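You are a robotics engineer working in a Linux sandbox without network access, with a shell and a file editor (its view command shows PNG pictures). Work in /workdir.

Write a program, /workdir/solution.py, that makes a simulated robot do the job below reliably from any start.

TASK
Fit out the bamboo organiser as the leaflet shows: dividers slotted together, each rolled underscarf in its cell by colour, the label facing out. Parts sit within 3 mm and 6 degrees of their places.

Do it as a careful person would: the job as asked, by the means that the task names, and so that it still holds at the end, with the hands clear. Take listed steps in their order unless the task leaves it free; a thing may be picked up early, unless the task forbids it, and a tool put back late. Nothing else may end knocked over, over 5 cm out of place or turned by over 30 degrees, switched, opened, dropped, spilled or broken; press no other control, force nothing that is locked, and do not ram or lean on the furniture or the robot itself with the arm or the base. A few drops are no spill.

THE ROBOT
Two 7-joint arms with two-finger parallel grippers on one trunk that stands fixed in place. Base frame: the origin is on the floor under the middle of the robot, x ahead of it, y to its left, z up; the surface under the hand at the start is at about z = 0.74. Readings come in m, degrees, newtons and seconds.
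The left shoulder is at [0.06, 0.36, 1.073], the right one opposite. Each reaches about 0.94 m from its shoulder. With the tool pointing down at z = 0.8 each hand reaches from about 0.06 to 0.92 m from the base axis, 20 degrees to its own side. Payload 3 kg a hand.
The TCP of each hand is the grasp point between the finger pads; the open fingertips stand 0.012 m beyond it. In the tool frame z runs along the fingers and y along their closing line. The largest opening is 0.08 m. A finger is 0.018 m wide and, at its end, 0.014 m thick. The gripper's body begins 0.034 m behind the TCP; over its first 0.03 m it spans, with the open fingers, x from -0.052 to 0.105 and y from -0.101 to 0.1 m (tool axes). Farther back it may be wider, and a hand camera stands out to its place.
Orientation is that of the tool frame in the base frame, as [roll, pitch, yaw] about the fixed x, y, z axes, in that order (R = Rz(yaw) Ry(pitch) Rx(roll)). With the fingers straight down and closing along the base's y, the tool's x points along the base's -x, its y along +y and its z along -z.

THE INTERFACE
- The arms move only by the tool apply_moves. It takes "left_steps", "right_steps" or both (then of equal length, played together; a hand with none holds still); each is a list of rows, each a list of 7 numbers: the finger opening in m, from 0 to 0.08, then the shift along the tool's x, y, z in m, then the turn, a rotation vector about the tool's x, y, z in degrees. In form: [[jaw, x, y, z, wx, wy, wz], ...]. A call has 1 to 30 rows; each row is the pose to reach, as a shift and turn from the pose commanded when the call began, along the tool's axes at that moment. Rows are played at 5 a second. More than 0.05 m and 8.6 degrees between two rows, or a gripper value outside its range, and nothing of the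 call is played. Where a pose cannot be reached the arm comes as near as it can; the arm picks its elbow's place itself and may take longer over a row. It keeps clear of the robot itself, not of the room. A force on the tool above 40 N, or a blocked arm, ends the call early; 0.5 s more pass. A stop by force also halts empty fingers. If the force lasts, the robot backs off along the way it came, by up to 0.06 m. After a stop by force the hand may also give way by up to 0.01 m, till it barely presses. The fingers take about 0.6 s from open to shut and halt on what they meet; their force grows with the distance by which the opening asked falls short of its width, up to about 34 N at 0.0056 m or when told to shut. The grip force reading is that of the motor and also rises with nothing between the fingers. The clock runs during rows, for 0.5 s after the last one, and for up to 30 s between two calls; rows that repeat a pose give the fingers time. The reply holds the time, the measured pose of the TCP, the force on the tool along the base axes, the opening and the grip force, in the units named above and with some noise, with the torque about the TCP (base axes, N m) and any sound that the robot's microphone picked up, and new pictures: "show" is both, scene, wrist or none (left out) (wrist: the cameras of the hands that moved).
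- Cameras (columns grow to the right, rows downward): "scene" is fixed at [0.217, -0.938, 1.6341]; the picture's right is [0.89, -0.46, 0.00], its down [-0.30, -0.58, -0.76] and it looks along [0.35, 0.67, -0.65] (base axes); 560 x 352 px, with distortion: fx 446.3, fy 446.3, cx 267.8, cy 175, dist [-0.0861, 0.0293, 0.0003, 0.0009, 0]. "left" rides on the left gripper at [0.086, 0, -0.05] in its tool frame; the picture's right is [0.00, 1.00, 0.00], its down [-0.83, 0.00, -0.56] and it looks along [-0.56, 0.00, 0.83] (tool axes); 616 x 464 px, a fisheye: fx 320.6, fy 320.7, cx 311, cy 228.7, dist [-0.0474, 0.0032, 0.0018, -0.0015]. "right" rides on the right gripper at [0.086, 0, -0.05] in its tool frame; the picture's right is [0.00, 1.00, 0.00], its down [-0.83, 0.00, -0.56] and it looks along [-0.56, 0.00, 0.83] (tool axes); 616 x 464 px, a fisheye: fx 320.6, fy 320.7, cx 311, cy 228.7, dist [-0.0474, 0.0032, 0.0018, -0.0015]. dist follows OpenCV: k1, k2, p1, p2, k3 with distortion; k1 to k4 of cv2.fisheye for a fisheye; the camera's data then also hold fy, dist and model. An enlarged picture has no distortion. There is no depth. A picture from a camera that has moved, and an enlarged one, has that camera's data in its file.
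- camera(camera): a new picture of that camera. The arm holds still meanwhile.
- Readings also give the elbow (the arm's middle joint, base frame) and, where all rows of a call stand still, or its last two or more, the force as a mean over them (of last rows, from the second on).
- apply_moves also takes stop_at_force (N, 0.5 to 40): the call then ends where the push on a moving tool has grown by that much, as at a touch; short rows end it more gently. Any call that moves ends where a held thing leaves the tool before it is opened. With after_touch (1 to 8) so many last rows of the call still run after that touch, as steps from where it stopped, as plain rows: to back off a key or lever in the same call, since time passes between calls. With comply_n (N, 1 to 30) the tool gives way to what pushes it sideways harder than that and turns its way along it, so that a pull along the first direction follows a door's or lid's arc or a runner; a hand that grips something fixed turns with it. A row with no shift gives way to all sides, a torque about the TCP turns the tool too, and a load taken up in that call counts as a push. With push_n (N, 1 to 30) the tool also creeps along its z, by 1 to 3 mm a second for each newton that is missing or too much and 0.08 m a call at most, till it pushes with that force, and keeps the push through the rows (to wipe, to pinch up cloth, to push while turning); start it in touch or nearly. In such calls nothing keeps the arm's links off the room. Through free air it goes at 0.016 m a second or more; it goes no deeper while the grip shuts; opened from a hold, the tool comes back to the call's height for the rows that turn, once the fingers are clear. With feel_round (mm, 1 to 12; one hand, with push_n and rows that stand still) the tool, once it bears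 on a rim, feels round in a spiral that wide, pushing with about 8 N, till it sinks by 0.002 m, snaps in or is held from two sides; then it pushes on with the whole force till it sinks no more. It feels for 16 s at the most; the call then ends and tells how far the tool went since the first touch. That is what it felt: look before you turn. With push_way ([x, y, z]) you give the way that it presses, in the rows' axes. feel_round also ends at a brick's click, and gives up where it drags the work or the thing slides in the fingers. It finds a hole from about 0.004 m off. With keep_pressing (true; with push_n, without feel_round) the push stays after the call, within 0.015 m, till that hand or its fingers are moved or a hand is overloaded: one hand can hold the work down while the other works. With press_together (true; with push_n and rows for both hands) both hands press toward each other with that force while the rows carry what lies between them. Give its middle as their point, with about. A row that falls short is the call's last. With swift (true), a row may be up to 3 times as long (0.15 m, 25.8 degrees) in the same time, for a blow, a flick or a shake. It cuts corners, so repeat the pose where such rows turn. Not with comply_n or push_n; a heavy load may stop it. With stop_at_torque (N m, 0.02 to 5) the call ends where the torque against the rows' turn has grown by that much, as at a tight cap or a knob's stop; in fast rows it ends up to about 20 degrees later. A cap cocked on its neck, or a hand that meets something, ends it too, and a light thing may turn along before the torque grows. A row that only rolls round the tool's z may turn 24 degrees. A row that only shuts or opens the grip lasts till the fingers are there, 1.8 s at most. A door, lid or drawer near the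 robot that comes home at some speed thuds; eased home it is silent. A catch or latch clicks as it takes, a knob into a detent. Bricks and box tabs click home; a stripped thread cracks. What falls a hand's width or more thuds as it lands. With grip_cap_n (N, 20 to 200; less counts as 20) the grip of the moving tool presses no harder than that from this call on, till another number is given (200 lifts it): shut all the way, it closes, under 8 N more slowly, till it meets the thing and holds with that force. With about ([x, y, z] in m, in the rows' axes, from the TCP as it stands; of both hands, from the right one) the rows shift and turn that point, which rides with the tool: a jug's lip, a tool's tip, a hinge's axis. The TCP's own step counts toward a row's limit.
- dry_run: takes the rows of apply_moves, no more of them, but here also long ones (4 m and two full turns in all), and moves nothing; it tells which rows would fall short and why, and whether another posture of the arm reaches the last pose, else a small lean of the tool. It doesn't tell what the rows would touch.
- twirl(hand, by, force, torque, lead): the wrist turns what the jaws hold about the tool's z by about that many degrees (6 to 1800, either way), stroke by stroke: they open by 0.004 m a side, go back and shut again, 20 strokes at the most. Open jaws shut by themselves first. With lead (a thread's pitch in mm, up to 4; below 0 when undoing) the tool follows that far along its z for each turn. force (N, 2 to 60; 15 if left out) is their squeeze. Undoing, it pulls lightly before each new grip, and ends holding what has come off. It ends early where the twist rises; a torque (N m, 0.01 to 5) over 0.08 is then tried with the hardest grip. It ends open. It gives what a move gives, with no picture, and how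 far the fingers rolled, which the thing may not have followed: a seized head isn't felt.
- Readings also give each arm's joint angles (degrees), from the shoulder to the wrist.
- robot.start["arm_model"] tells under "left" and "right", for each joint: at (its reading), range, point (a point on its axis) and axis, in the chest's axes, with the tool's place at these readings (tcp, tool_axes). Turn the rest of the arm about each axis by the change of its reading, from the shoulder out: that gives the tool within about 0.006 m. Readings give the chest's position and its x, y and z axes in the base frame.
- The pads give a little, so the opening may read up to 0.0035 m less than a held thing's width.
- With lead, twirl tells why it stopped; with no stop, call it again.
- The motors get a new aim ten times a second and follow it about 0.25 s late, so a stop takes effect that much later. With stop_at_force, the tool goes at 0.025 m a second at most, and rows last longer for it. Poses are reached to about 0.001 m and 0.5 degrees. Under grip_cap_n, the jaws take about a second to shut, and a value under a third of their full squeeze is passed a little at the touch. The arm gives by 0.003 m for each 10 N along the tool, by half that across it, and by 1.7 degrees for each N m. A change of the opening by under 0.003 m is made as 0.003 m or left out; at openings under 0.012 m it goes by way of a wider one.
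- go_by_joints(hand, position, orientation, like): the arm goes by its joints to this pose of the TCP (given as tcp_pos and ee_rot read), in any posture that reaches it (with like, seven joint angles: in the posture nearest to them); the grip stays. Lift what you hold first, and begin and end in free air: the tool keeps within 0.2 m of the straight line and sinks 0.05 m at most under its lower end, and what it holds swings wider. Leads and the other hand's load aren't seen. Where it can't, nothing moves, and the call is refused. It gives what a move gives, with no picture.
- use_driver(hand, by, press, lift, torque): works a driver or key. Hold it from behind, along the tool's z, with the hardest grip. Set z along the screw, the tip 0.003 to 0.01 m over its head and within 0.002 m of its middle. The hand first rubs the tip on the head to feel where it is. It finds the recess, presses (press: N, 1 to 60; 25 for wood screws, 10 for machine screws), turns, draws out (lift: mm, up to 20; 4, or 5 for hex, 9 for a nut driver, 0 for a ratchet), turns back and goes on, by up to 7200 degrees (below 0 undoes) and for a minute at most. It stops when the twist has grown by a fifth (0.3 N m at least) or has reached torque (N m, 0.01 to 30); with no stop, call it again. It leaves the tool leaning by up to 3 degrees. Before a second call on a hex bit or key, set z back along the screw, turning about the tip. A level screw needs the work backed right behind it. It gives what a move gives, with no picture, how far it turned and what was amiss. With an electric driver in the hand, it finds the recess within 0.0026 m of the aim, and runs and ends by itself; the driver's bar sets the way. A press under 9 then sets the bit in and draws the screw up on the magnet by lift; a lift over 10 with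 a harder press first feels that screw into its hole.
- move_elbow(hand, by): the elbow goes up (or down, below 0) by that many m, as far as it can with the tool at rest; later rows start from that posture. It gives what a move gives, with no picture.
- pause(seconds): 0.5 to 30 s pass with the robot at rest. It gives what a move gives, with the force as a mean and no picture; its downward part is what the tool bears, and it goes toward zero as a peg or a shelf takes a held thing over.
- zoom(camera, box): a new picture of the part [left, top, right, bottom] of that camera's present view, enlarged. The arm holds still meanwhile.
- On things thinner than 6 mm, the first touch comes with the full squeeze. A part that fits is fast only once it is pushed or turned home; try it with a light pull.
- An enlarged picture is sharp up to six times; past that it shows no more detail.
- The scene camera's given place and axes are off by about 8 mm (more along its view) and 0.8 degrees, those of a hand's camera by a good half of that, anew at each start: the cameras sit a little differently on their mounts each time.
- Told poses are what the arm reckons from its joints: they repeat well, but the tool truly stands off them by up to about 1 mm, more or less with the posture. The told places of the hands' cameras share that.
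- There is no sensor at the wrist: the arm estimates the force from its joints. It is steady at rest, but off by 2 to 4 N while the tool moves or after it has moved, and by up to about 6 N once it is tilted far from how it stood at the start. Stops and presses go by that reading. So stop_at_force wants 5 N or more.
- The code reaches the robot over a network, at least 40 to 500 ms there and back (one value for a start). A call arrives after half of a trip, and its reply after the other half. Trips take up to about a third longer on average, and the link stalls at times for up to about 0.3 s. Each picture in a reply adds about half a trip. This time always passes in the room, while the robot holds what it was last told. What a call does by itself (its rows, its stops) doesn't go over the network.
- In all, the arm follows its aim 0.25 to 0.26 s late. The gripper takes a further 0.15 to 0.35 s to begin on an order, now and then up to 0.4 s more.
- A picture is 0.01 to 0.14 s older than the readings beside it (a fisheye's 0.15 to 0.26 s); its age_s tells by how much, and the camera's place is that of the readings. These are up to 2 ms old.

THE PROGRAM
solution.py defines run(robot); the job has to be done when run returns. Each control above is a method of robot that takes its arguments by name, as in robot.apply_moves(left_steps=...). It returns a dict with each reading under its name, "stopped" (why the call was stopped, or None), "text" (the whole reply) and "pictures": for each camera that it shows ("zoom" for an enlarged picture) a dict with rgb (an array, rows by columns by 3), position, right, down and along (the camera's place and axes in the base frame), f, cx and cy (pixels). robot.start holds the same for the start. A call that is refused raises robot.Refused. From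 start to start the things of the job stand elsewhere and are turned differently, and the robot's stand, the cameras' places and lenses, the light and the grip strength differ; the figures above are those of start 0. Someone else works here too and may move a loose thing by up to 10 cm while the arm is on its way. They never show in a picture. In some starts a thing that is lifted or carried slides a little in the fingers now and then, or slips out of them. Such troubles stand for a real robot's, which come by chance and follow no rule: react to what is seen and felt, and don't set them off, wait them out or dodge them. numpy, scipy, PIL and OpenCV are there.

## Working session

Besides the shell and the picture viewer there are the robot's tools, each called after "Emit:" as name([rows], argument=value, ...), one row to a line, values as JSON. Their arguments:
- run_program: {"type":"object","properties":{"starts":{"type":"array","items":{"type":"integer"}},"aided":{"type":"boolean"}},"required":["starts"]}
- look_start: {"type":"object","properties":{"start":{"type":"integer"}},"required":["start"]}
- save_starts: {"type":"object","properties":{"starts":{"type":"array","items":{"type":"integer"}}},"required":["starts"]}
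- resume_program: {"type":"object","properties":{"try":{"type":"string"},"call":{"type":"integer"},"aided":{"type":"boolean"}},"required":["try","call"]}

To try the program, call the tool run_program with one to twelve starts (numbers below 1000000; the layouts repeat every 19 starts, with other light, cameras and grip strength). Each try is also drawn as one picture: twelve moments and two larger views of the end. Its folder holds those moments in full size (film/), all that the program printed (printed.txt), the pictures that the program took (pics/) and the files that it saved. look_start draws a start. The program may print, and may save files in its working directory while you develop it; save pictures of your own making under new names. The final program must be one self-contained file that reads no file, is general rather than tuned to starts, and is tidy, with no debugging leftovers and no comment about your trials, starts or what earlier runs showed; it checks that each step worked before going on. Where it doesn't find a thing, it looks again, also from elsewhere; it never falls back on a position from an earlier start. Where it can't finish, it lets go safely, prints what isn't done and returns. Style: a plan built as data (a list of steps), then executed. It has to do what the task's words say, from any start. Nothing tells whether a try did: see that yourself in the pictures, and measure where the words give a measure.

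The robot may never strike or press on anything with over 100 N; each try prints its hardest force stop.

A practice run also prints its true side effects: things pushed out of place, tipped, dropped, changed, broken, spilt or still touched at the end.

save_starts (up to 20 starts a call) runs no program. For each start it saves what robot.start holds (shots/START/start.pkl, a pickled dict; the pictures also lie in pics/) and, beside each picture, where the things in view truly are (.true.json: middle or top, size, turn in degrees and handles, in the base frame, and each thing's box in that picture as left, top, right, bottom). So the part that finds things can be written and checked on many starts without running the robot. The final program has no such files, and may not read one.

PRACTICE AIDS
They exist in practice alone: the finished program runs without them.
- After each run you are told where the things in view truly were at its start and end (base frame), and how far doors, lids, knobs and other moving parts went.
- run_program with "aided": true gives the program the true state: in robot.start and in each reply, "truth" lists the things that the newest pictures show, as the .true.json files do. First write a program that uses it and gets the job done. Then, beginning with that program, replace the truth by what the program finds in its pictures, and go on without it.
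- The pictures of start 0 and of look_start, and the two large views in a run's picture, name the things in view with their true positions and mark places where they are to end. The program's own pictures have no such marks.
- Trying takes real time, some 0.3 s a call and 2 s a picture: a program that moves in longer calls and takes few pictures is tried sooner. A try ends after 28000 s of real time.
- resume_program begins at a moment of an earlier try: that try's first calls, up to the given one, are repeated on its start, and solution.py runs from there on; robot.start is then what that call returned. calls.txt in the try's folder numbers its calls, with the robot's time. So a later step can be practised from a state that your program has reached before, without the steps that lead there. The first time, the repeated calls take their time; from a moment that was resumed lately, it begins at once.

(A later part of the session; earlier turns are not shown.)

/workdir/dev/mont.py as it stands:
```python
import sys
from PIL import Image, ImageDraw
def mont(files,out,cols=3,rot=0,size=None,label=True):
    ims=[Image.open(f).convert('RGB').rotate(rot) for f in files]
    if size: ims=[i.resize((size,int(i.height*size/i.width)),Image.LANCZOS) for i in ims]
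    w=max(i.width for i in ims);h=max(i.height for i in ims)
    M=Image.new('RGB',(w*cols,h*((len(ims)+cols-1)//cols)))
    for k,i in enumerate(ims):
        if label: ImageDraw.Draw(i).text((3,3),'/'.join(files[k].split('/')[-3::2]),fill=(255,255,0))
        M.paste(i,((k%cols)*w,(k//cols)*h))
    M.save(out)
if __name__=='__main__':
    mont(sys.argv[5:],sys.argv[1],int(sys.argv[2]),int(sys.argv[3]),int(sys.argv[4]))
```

```bash
cd /workdir; cat runs/004_start0/calls.txt | tr '\n' ';'; ls runs/004_start0/ runs/004_start0/pics/*.png | tr '\n' ' '; python3 dev/mont.py pics/a.png 4 0 400 $(ls runs/004_start0/pics/*left.png | tail -n +2)
```

```text
1 1.4 s apply_moves;2 3.3 s apply_moves;3 7.2 s apply_moves;4 7.3 s camera;5 11.0 s apply_moves;6 11.2 s camera;7 14.7 s apply_moves;8 15.0 s camera;9 18.1 s apply_moves;10 18.2 s camera;11 21.8 s apply_moves;12 24.8 s apply_moves;13 26.7 s apply_moves;14 26.8 s camera;15 27.0 s zoom;16 32.8 s apply_moves;17 33.0 s camera;18 33.2 s zoom;19 33.5 s zoom;20 37.0 s apply_moves;21 37.1 s camera;22 37.3 s zoom;23 38.4 s apply_moves;24 40.1 s apply_moves;25 40.3 s camera;26 40.5 s zoom;27 40.8 s zoom;28 46.3 s apply_moves;29 46.5 s camera;30 46.7 s zoom;31 48.2 s apply_moves;32 48.4 s camera;33 48.6 s zoom;34 48.9 s zoom;35 49.1 s zoom;36 52.3 s apply_moves;37 55.2 s apply_moves;38 55.3 s camera;39 56.6 s apply_moves;40 56.8 s camera;41 60.5 s apply_moves;42 60.7 s camera;43 62.6 s apply_moves;44 62.8 s camera;45 63.0 s zoom;46 63.3 s zoom;47 63.5 s zoom;48 63.7 s zoom;49 64.9 s apply_moves;50 65.1 s camera;51 65.3 s zoom;52 66.4 s apply_moves;53 72.1 s apply_moves;54 72.3 s camera;55 72.5 s zoom;56 72.7 s zoom;57 73.0 s zoom;58 76.5 s apply_moves;59 76.7 s camera;60 76.9 s zoom;61 77.1 s zoom;62 78.8 s apply_moves;runs/004_start0/pics/000_left.png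 runs/004_start0/pics/000_right.png runs/004_start0/pics/000_scene.png runs/004_start0/pics/005_left.png runs/004_start0/pics/007_left.png runs/004_start0/pics/010_left.png runs/004_start0/pics/012_left.png runs/004_start0/pics/017_left.png runs/004_start0/pics/019_zoom.png runs/004_start0/pics/022_left.png runs/004_start0/pics/023_zoom.png runs/004_start0/pics/024_zoom.png runs/004_start0/pics/026_left.png runs/004_start0/pics/027_zoom.png runs/004_start0/pics/031_left.png runs/004_start0/pics/032_zoom.png runs/004_start0/pics/033_zoom.png runs/004_start0/pics/036_left.png runs/004_start0/pics/037_zoom.png runs/004_start0/pics/039_left.png runs/004_start0/pics/040_zoom.png runs/004_start0/pics/041_zoom.png runs/004_start0/pics/042_zoom.png runs/004_start0/pics/046_left.png runs/004_start0/pics/048_left.png runs/004_start0/pics/051_left.png runs/004_start0/pics/053_left.png runs/004_start0/pics/054_zoom.png runs/004_start0/pics/055_zoom.png runs/004_start0/pics/056_zoom.png runs/004_start0/pics/057_zoom.png runs/004_start0/pics/059_left.png runs/004_start0/pics/060_zoom.png runs/004_start0/pics/065_left.png runs/004_start0/pics/066_zoom.png runs/004_start0/pics/067_zoom.png runs/004_start0/pics/068_zoom.png runs/004_start0/pics/070_left.png runs/004_start0/pics/071_zoom.png runs/004_start0/pics/072_zoom.png  runs/004_start0/: calls.txt film film.png pics printed.txt shots.pkl solution.py 
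```

View /workdir/pics/a.png

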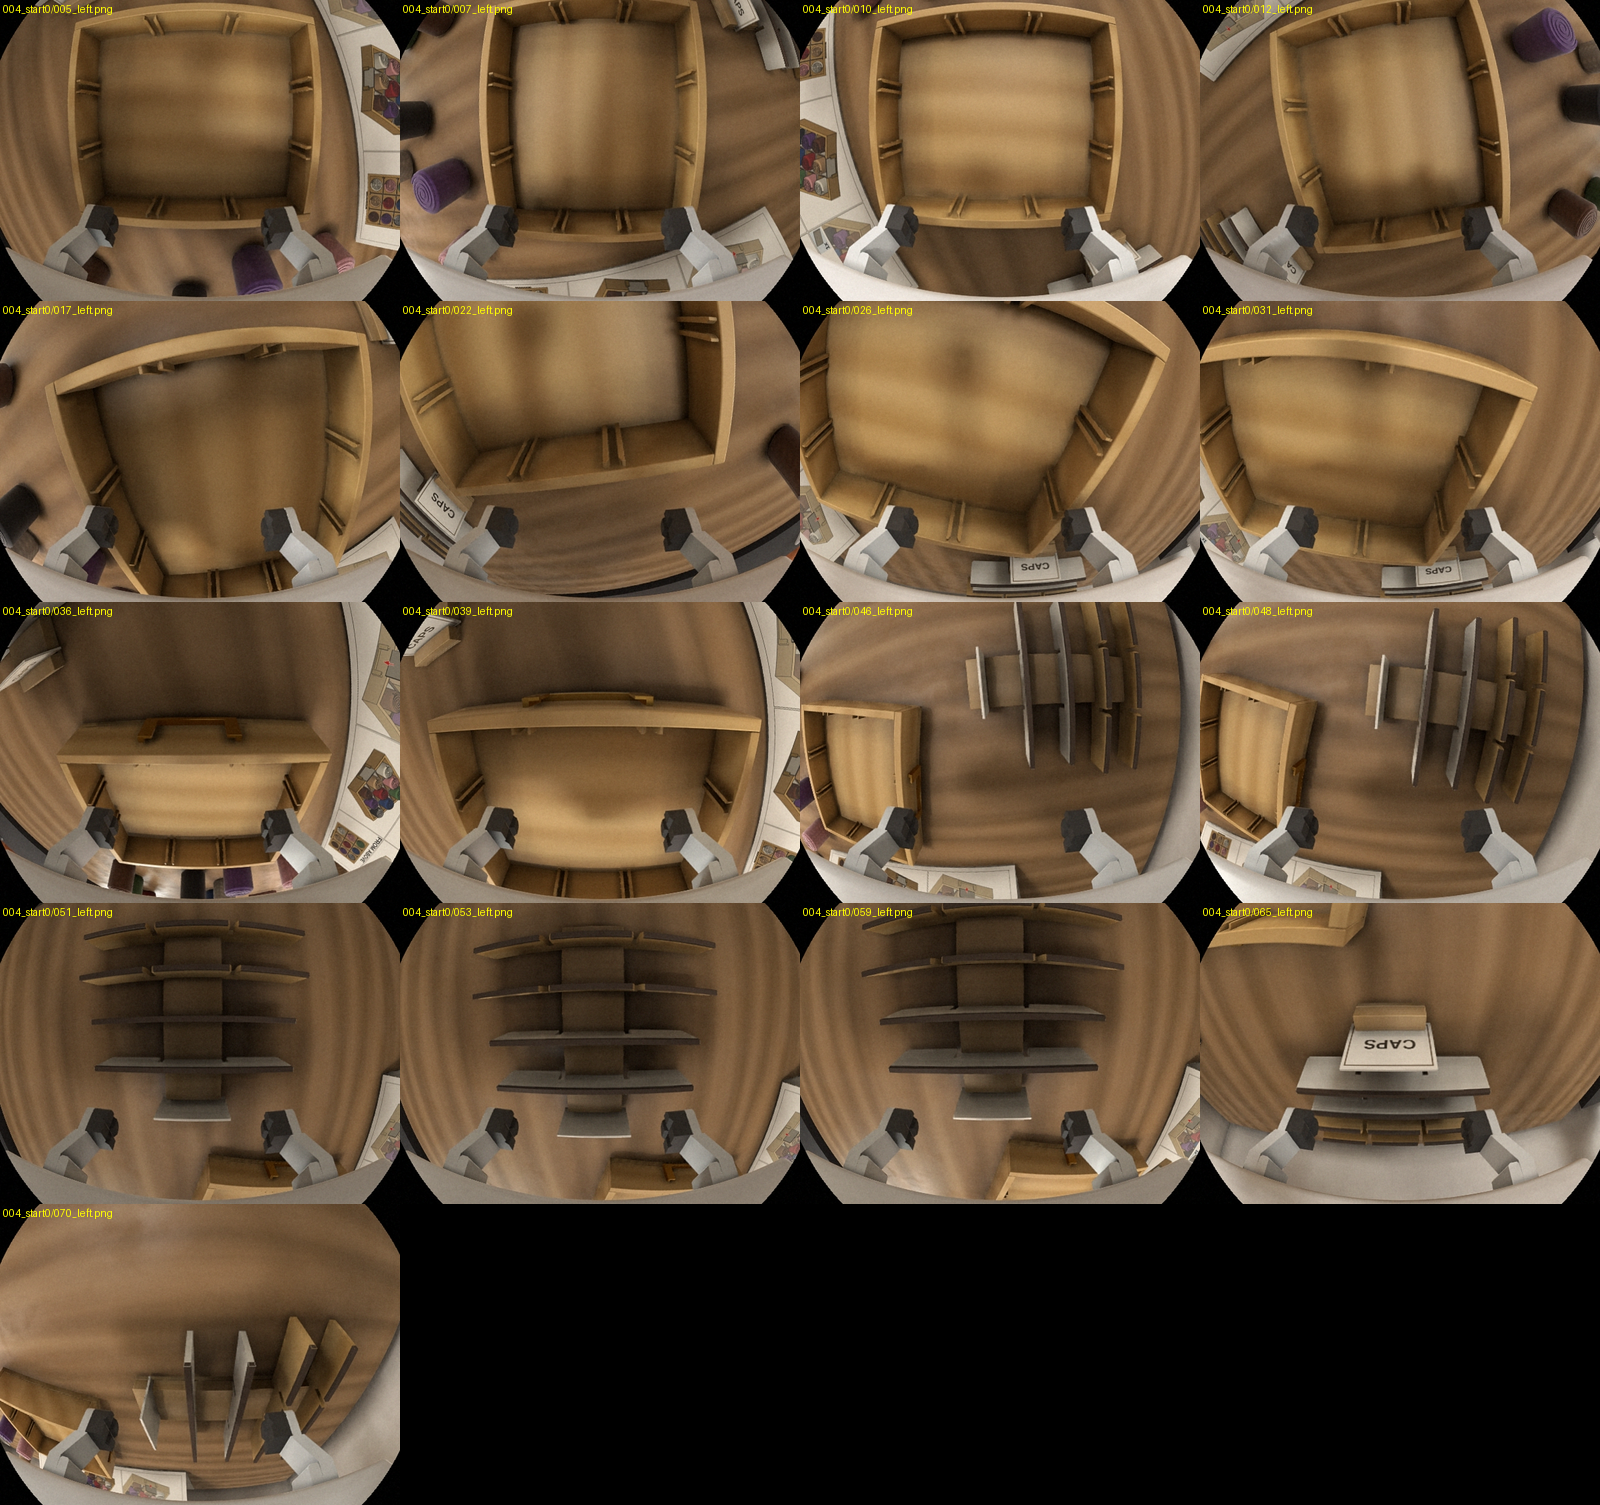

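View /workdir/runs/004_start0/film.png

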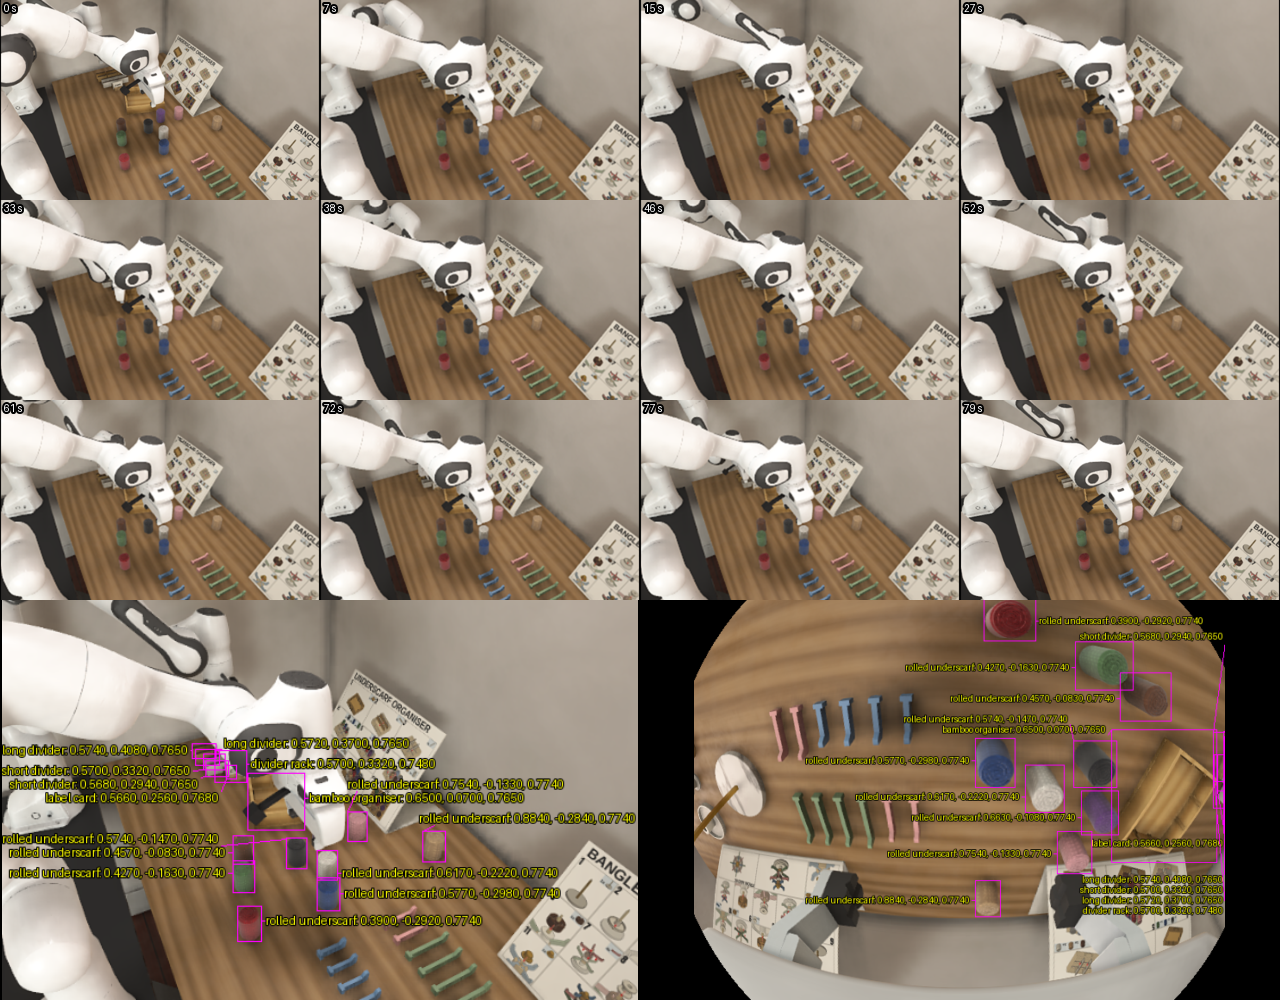

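```bash
cd /workdir; python3 -c "
import pickle,numpy as np
S=pickle.load(open('runs/004_start0/shots.pkl','rb'))
for i,s in enumerate(S):
    if 'cmd' in s:
        r=s['rd']; print(i,r['clock'],r['left_tcp_pos'],r['left_ee_rot'],r['left_joint angles'],r['left_elbow'],r['left_force'],(r['stopped'] or '')[:70])
print(S[3]['rd']['text'])
print([k for k in S[3]['rd']])
"; python3 dev/mont.py pics/a.png 4 0 400 $(ls runs/004_start0/pics/*zoom.png)
```

```text
0 7.2 [0.6327, 0.013, 0.8484] [-179.9, -25.1, 73.0] [22.6, 43.6, 17.5, 89.0, -40.0, 64.8, -47.8] [0.3042, 0.2309, 1.2479] [0.3, -0.2, 0.9] 
1 11.0 [0.7026, 0.0517, 0.8489] [179.9, -25.0, 163.1] [21.7, 75.6, 10.7, 26.7, -6.6, 102.7, 9.8] [0.3569, 0.2251, 1.0731] [1.5, 1.7, 0.0] 
2 14.7 [0.6659, 0.1216, 0.8486] [-179.8, -25.0, -106.8] [12.5, 35.6, 4.8, 102.8, 31.6, 46.3, 66.6] [0.303, 0.2992, 1.282] [-0.4, 1.9, -1.7] 
3 18.1 [0.6037, 0.0885, 0.8487] [179.7, -25.0, -27.0] [86.4, 46.6, -56.6, 121.6, 89.6, 28.5, 119.1] [0.1451, 0.104, 1.2571] [-0.7, -0.7, -1.3] 
4 26.7 [0.6275, 0.0452, 0.805] [179.9, -14.8, 152.7] [61.7, 56.0, -42.5, 86.6, 37.5, 68.6, -18.5] [0.2502, 0.1261, 1.1989] [-0.5, 0.1, 1.3] 
6 32.8 [0.5381, 0.0907, 0.8154] [179.9, -0.3, -27.3] [42.3, 25.7, -12.1, 127.1, 11.3, 27.8, -185.9] [0.227, 0.2309, 1.3231] [3.5, 0.4, -0.8] 
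9 37.0 [0.6117, 0.1023, 0.8128] [179.6, 0.6, -90.6] [-30.2, 58.7, 61.4, 108.5, -64.1, 57.1, -208.5] [0.3471, 0.4439, 1.2042] [1.9, 0.3, -1.7] stopped in row 10 (left hand): the arm was blocked; the commanded pose
11 40.1 [0.6026, 0.0723, 0.8153] [179.2, 0.9, -96.1] [-31.2, 68.5, 69.5, 106.2, -73.0, 66.7, -208.7] [0.3608, 0.4519, 1.162] [-0.1, 0.5, -0.8] stopped in row 2 (left hand): the arm was blocked; the commanded pose 
14 46.3 [0.6708, 0.1385, 0.8399] [179.7, -0.1, 72.9] [-27.6, 54.1, 55.8, 100.8, -54.1, 55.9, -56.4] [0.343, 0.4311, 1.2209] [-0.9, 0.5, -0.5] 
16 48.2 [0.6583, 0.0966, 0.8093] [179.9, -15.1, 73.3] [-13.1, 54.6, 48.7, 96.0, -62.9, 63.5, -44.4] [0.3559, 0.365, 1.212] [0.6, 0.5, -0.7] 
20 55.2 [0.6389, 0.2559, 0.8822] [-179.4, -17.0, 171.8] [-28.6, 38.9, 44.4, 102.4, -26.0, 68.4, 18.8] [0.3019, 0.4262, 1.282] [0.8, 0.6, -0.6] stopped in row 6 (left hand): the arm was blocked (forearm on somethin
21 56.6 [0.6309, 0.2704, 0.8773] [-179.0, -17.8, -176.9] [-30.8, 37.4, 43.4, 105.2, -21.6, 65.9, 25.7] [0.2949, 0.434, 1.2879] [0.1, 1.3, 0.0] stopped in row 3 (left hand): the arm was blocked; the commanded pose 
22 60.5 [0.5672, 0.2758, 0.8486] [180.0, -25.0, 87.1] [-33.2, 29.7, 49.8, 126.4, -59.2, 58.0, -35.3] [0.2641, 0.418, 1.3212] [2.1, 2.7, 0.3] 
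23 62.6 [0.5675, 0.2978, 0.8455] [-179.9, -19.6, 86.7] [-35.9, 27.0, 47.2, 129.0, -55.4, 49.9, -41.3] [0.2521, 0.424, 1.3291] [0.2, 1.8, -0.6] stopped in row 3 (left hand): the arm was blocked (forearm on somethin
28 64.9 [0.5678, 0.285, 0.8419] [179.9, -13.4, 86.5] [-38.7, 28.1, 48.9, 129.7, -52.2, 45.3, -44.3] [0.2519, 0.435, 1.326] [1.1, 2.9, 0.0] stopped in row 3 (left hand): the arm was blocked (forearm on somethin
30 72.1 [0.5652, 0.2562, 0.835] [180.0, 9.8, -92.9] [6.6, 19.4, 5.9, 132.1, -22.3, 32.2, 118.7] [0.2399, 0.3309, 1.3442] [1.1, 1.0, 0.9] 
34 76.5 [0.4975, 0.2982, 0.8276] [180.0, 4.9, 177.0] [-20.2, 12.6, 24.2, 150.6, -21.7, 14.0, 21.1] [0.2049, 0.377, 1.3651] [1.4, -0.5, -1.8] 
clock: 18.1
left_tcp_pos: [0.6037, 0.0885, 0.8487]
left_ee_rot: [179.7, -25.0, -27.0]
left_force: [-0.7, -0.7, -1.3]
left_ft_torque: [0.09, 0.03, 0.07]
left_width: 0.08
left_gripper_force: 0.0
left_joint angles: [86.4, 46.6, -56.6, 121.6, 89.6, 28.5, 119.1]
left_elbow: [0.1451, 0.104, 1.2571]
left hand out of reach, approached as far as the arm can: row 11 (row 11: joint 7 at its end (1 is at the shoulder); short by 0.003 m and 3.0 degrees)
right_tcp_pos: [0.4996, -0.3501, 1.0498]
right_ee_rot: [-180.0, 0.1, -179.9]
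right_force: [0.3, 0.4, 0.5]
right_ft_torque: [0.01, 0.12, 0.03]
right_width: 0.08
right_gripper_force: 0.1
right_joint angles: [4.1, -17.3, -2.7, 140.7, -1.0, 56.5, 2.0]
right_elbow: [0.045, -0.3651, 1.3991]
left joints allow a turn about the tool's z of: [360.0, 0.0]
chest position: [0.0001, 0.0002, 1.0731]
chest axes: [[1.0, 0.0, -0.0002], [0.0, 1.0, -0.0001], [0.0002, 0.0001, 1.0]]
['stopped', 'text', 'clock', 'left_tcp_pos', 'left_ee_rot', 'left_force', 'left_ft_torque', 'left_width', 'left_gripper_force', 'left_joint angles', 'left_elbow', 'left hand out of reach, approached as far as the arm can', 'right_tcp_pos', 'right_ee_rot', 'right_force', 'right_ft_torque', 'right_width', 'right_gripper_force', 'right_joint angles', 'right_elbow', "left joints allow a turn about the tool's z of", 'chest position', 'chest axes']
```

View /workdir/pics/a.png

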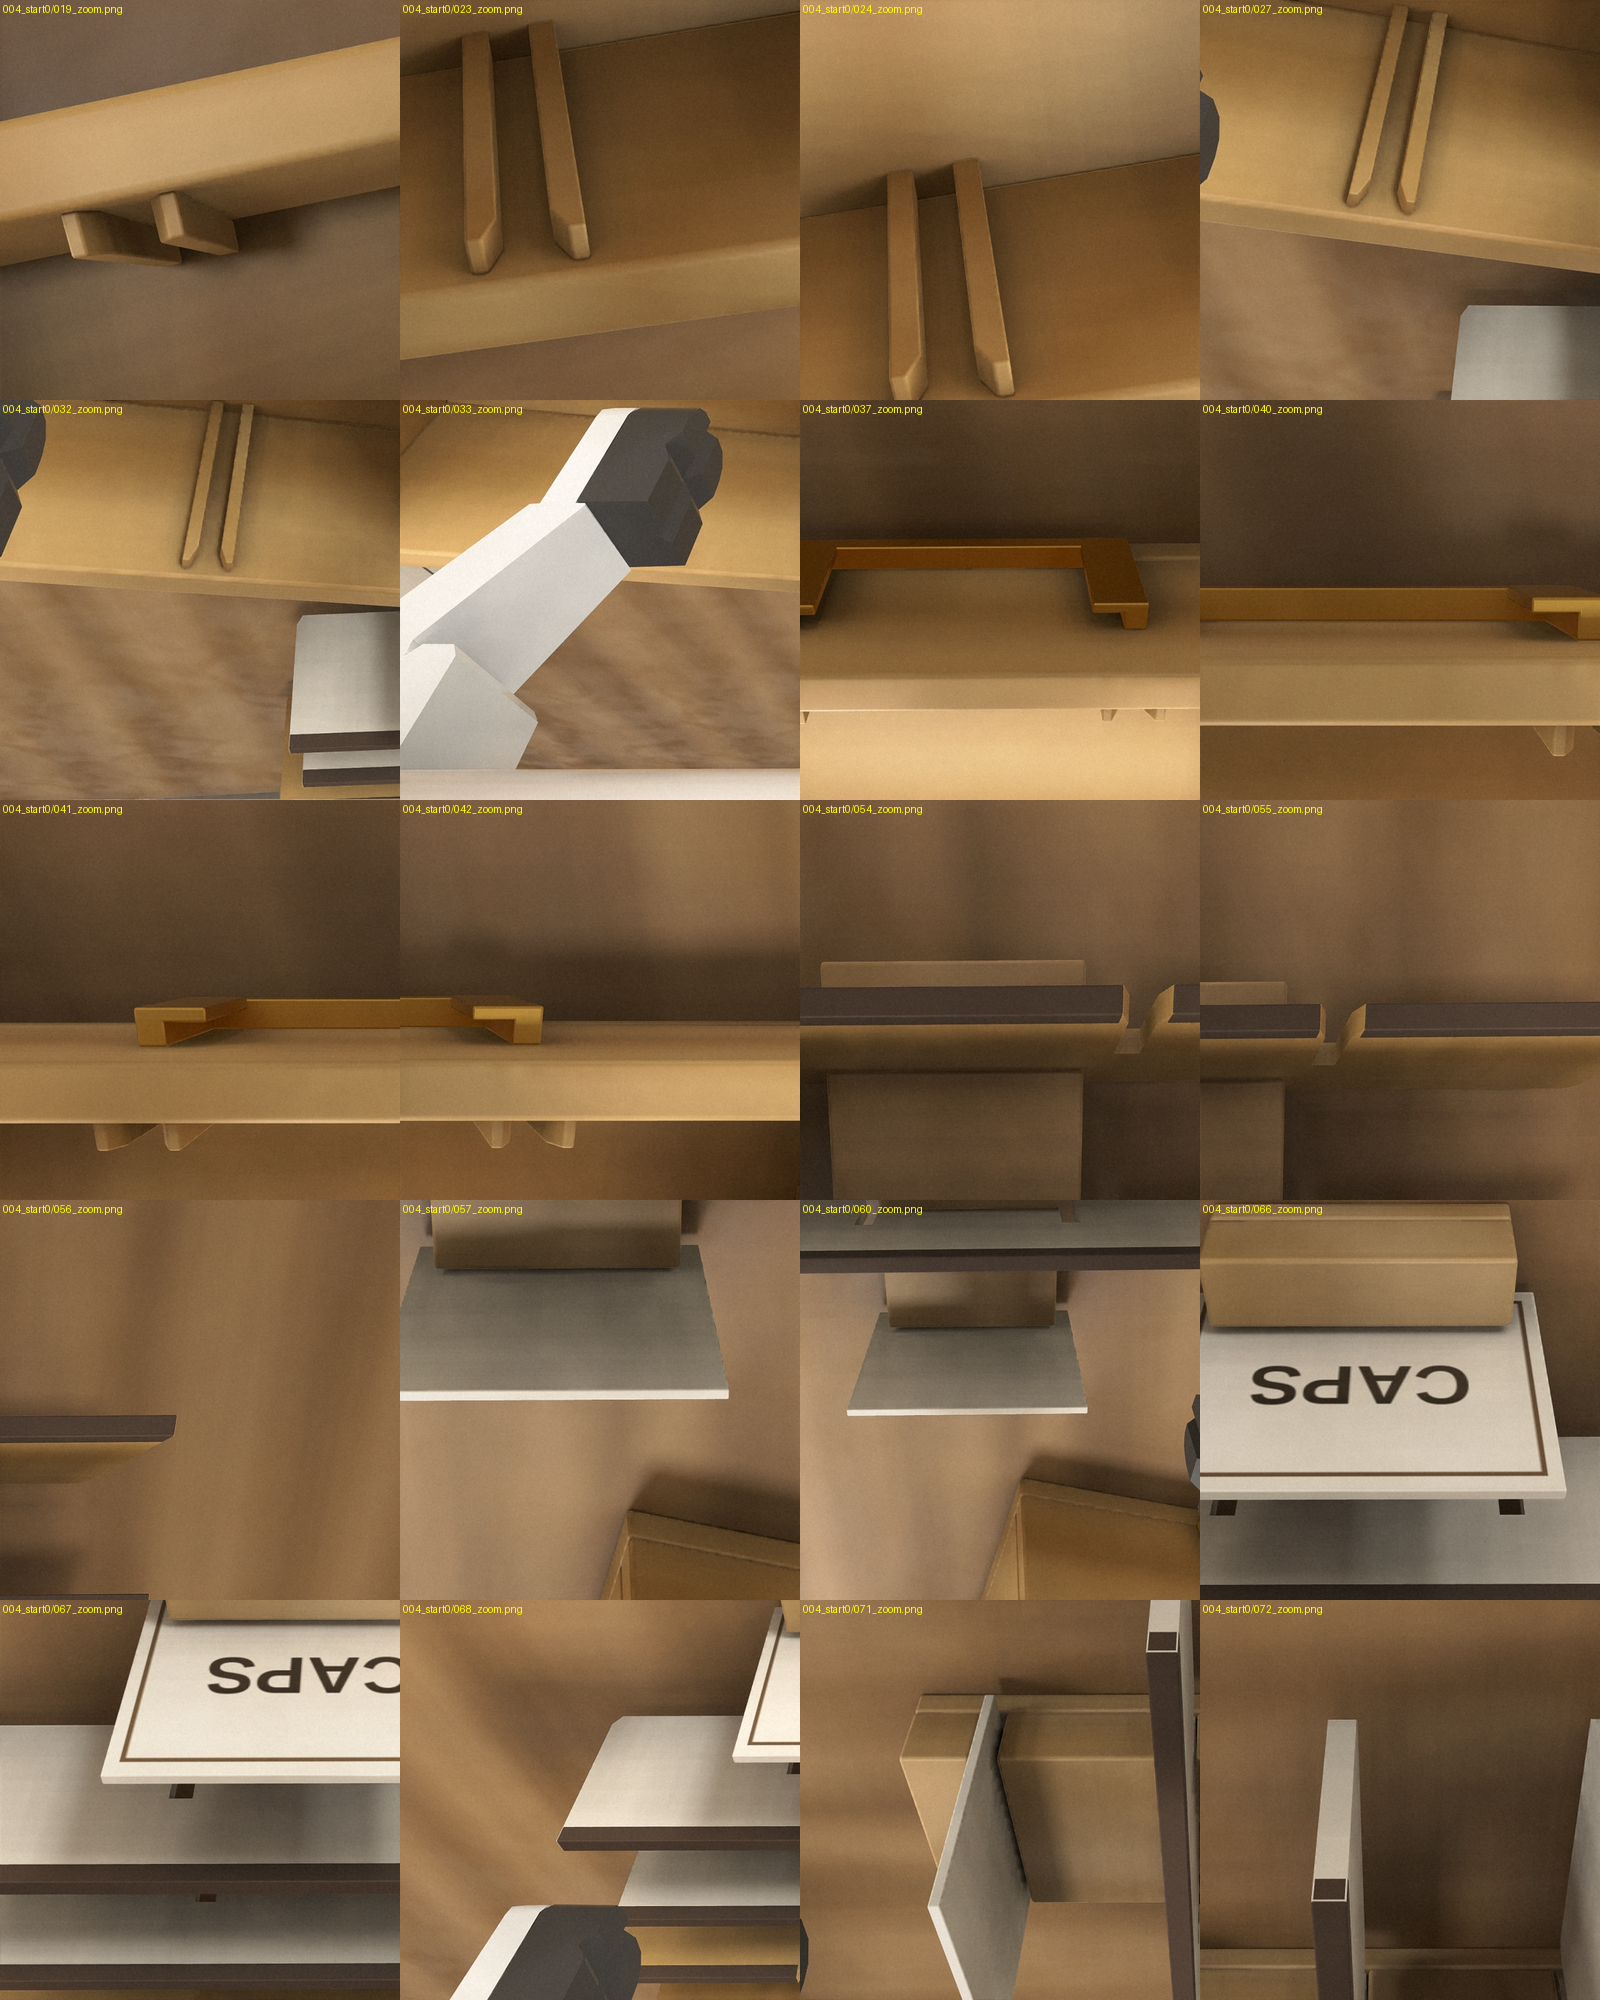

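```bash
cd /workdir; python3 -c "
import pickle,numpy as np
from scipy.spatial.transform import Rotation as Rot
np.set_printoptions(precision=4,suppress=True,linewidth=200)
for s in range(19):
    d=pickle.load(open(f'shots/{s}/start.pkl','rb'))
    for h in ('left','right'):
        p=d['pictures'][h]; R=Rot.from_euler('xyz',d[h+'_ee_rot'],degrees=True).as_matrix()
        print(s,h[0],R.T@(p['position']-d[h+'_tcp_pos']),R.T@p['along'],p['f'],p['cx'],p['cy'],p['model'],p['dist'],p['rgb'].shape[:2],d[h+'_joint angles'] if h=='left' else '')
"; python3 dev/mont.py pics/a.png 4 0 420 $(for i in 1 2 3 4 5 6 7 8 9 10 11 12 13 14 15 16; do echo shots/$i/pics/000_left.png; done)
```

```text
0 l [ 0.0868 -0.0001 -0.0503] [-0.5629 -0.0003  0.8265] 320.6 311.0 228.7 fisheye [-0.0474  0.0032  0.0018 -0.0015] (464, 616) [10.5, -14.7, 7.5, 146.5, 2.5, 48.1, 16.1]
0 r [ 0.0865 -0.0003 -0.0514] [-0.5619 -0.0009  0.8272] 320.6 311.0 228.7 fisheye [-0.0474  0.0032  0.0018 -0.0015] (464, 616) 
1 l [ 0.086   0.0005 -0.0502] [-0.562  -0.0006  0.8271] 320.6 311.0 228.7 fisheye [-0.0474  0.0032  0.0018 -0.0015] (464, 616) [7.9, -7.9, 6.5, 123.8, 1.0, 64.1, 13.9]
1 r [ 0.086   0.0003 -0.0512] [-0.5623 -0.0009  0.827 ] 320.6 311.0 228.7 fisheye [-0.0474  0.0032  0.0018 -0.0015] (464, 616) 
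2 l [ 0.0859  0.0005 -0.0489] [-0.5622  0.0007  0.827 ] 320.6 311.0 228.7 fisheye [-0.0474  0.0032  0.0018 -0.0015] (464, 616) [8.7, -5.7, 5.9, 131.6, 0.8, 54.2, 14.2]
2 r [ 0.0864  0.0002 -0.0513] [-0.5622  0.0013  0.827 ] 320.6 311.0 228.7 fisheye [-0.0474  0.0032  0.0018 -0.0015] (464, 616) 
3 l [ 0.0871 -0.0002 -0.0503] [-0.5627  0.0001  0.8266] 320.6 311.0 228.7 fisheye [-0.0474  0.0032  0.0018 -0.0015] (464, 616) [19.0, -11.5, 5.9, 132.5, 1.4, 58.9, 24.1]
3 r [ 0.0866 -0.0003 -0.0514] [-0.562   0.0002  0.8271] 320.6 311.0 228.7 fisheye [-0.0474  0.0032  0.0018 -0.0015] (464, 616) 
4 l [ 0.0861 -0.0007 -0.0501] [-0.5606 -0.0009  0.828 ] 320.6 311.0 228.7 fisheye [-0.0474  0.0032  0.0018 -0.0015] (464, 616) [5.4, 2.2, -0.1, 113.6, 0.0, 64.3, 5.3]
4 r [ 0.086  -0.0005 -0.0516] [-0.5613 -0.0009  0.8276] 320.6 311.0 228.7 fisheye [-0.0474  0.0032  0.0018 -0.0015] (464, 616) 
5 l [ 0.086   0.0008 -0.0499] [-0.562  -0.0005  0.8272] 320.6 311.0 228.7 fisheye [-0.0474  0.0032  0.0018 -0.0015] (464, 616) [9.1, -13.2, 7.9, 141.4, 2.3, 51.7, 15.4]
5 r [ 0.0862  0.0004 -0.0512] [-0.5621  0.0003  0.8271] 320.6 311.0 228.7 fisheye [-0.0474  0.0032  0.0018 -0.0015] (464, 616) 
6 l [ 0.0857  0.0004 -0.0501] [-0.5618  0.0007  0.8273] 320.6 311.0 228.7 fisheye [-0.0474  0.0032  0.0018 -0.0015] (464, 616) [17.2, -4.1, 4.8, 123.0, 0.5, 61.1, 21.9]
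6 r [ 0.0863  0.0002 -0.0512] [-0.5616 -0.0002  0.8274] 320.6 311.0 228.7 fisheye [-0.0474  0.0032  0.0018 -0.0015] (464, 616) 
7 l [ 0.0872 -0.0002 -0.0501] [-0.5617  0.0009  0.8273] 320.6 311.0 228.7 fisheye [-0.0474  0.0032  0.0018 -0.0015] (464, 616) [6.3, 1.5, 4.1, 127.1, -0.2, 51.4, 10.6]
7 r [ 0.0866 -0.0001 -0.0514] [-0.5615  0.0006  0.8275] 320.6 311.0 228.7 fisheye [-0.0474  0.0032  0.0018 -0.0015] (464, 616) 
8 l [ 0.0875  0.0001 -0.0495] [-0.5624  0.0012  0.8268] 320.6 311.0 228.7 fisheye [-0.0474  0.0032  0.0018 -0.0015] (464, 616) [4.9, -9.2, 3.5, 129.7, 0.7, 59.6, 8.1]
8 r [ 0.0869  0.0003 -0.051 ] [-0.5634  0.0004  0.8262] 320.6 311.0 228.7 fisheye [-0.0474  0.0032  0.0018 -0.0015] (464, 616) 
9 l [ 0.086  -0.0006 -0.0499] [-0.5636 -0.0001  0.8261] 320.6 311.0 228.7 fisheye [-0.0474  0.0032  0.0018 -0.0015] (464, 616) [15.4, -5.3, 6.2, 129.6, 0.7, 55.7, 21.2]
9 r [ 0.0871 -0.0004 -0.0503] [-0.563  -0.0007  0.8265] 320.6 311.0 228.7 fisheye [-0.0474  0.0032  0.0018 -0.0015] (464, 616) 
10 l [ 0.0867  0.0004 -0.05  ] [-0.5624 -0.0007  0.8269] 320.6 311.0 228.7 fisheye [-0.0474  0.0032  0.0018 -0.0015] (464, 616) [3.3, 1.0, 0.0, 119.0, 0.0, 60.0, 3.2]
10 r [ 0.0866  0.0004 -0.0512] [-0.5625  0.0002  0.8268] 320.6 311.0 228.7 fisheye [-0.0474  0.0032  0.0018 -0.0015] (464, 616) 
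11 l [ 0.0861 -0.0007 -0.0498] [-0.5619 -0.0004  0.8272] 320.6 311.0 228.7 fisheye [-0.0474  0.0032  0.0018 -0.0015] (464, 616) [8.6, -7.0, 6.1, 138.4, 1.0, 48.7, 14.1]
11 r [ 0.0861 -0.0002 -0.0512] [-0.5616  0.0003  0.8274] 320.6 311.0 228.7 fisheye [-0.0474  0.0032  0.0018 -0.0015] (464, 616) 
12 l [ 0.0853 -0.0002 -0.0501] [-0.5629 -0.0004  0.8266] 320.6 311.0 228.7 fisheye [-0.0474  0.0032  0.0018 -0.0015] (464, 616) [7.3, -0.1, 3.0, 122.5, 0.0, 57.6, 10.3]
12 r [ 0.086  -0.     -0.0513] [-0.5633 -0.0015  0.8263] 320.6 311.0 228.7 fisheye [-0.0474  0.0032  0.0018 -0.0015] (464, 616) 
13 l [ 0.086  -0.0002 -0.0499] [-0.5632 -0.0007  0.8263] 320.6 311.0 228.7 fisheye [-0.0474  0.0032  0.0018 -0.0015] (464, 616) [8.3, -15.4, 8.3, 141.8, 2.8, 53.5, 14.7]
13 r [ 0.086  -0.0001 -0.0513] [-0.5625 -0.0011  0.8268] 320.6 311.0 228.7 fisheye [-0.0474  0.0032  0.0018 -0.0015] (464, 616) 
14 l [ 0.0858  0.0007 -0.0502] [-0.5629 -0.0005  0.8266] 320.6 311.0 228.7 fisheye [-0.0474  0.0032  0.0018 -0.0015] (464, 616) [12.7, -11.1, 5.0, 131.2, 1.1, 59.9, 16.9]
14 r [ 0.0862  0.0003 -0.0514] [-0.5623 -0.0002  0.827 ] 320.6 311.0 228.7 fisheye [-0.0474  0.0032  0.0018 -0.0015] (464, 616) 
15 l [ 0.0859 -0.0008 -0.0503] [-0.5622  0.0007  0.827 ] 320.6 311.0 228.7 fisheye [-0.0474  0.0032  0.0018 -0.0015] (464, 616) [15.4, -2.6, 5.6, 125.5, 0.3, 57.1, 20.8]
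15 r [ 0.086  -0.0004 -0.0516] [-0.5622  0.0013  0.827 ] 320.6 311.0 228.7 fisheye [-0.0474  0.0032  0.0018 -0.0015] (464, 616) 
16 l [ 0.0872 -0.0003 -0.0497] [-0.5624 -0.0001  0.8269] 320.6 311.0 228.7 fisheye [-0.0474  0.0032  0.0018 -0.0015] (464, 616) [-1.7, -12.9, 1.1, 136.6, 0.3, 56.3, -0.8]
16 r [ 0.0864 -0.0005 -0.0511] [-0.5619  0.0002  0.8272] 320.6 311.0 228.7 fisheye [-0.0474  0.0032  0.0018 -0.0015] (464, 616) 
17 l [ 0.0855  0.0006 -0.0504] [-0.5644 -0.0005  0.8255] 320.6 311.0 228.7 fisheye [-0.0474  0.0032  0.0018 -0.0015] (464, 616) [4.3, -3.4, 5.6, 130.7, 0.4, 52.7, 9.6]
17 r [ 0.0848  0.0004 -0.0497] [-0.5642 -0.0017  0.8257] 320.6 311.0 228.7 fisheye [-0.0474  0.0032  0.0018 -0.0015] (464, 616) 
18 l [ 0.0857  0.0007 -0.0501] [-0.5622 -0.0011  0.827 ] 320.6 311.0 228.7 fisheye [-0.0474  0.0032  0.0018 -0.0015] (464, 616) [4.2, 0.0, 2.3, 120.7, 0.0, 59.4, 6.5]
18 r [ 0.0858  0.0008 -0.0512] [-0.5625 -0.0004  0.8268] 320.6 311.0 228.7 fisheye [-0.0474  0.0032  0.0018 -0.0015] (464, 616) 
```

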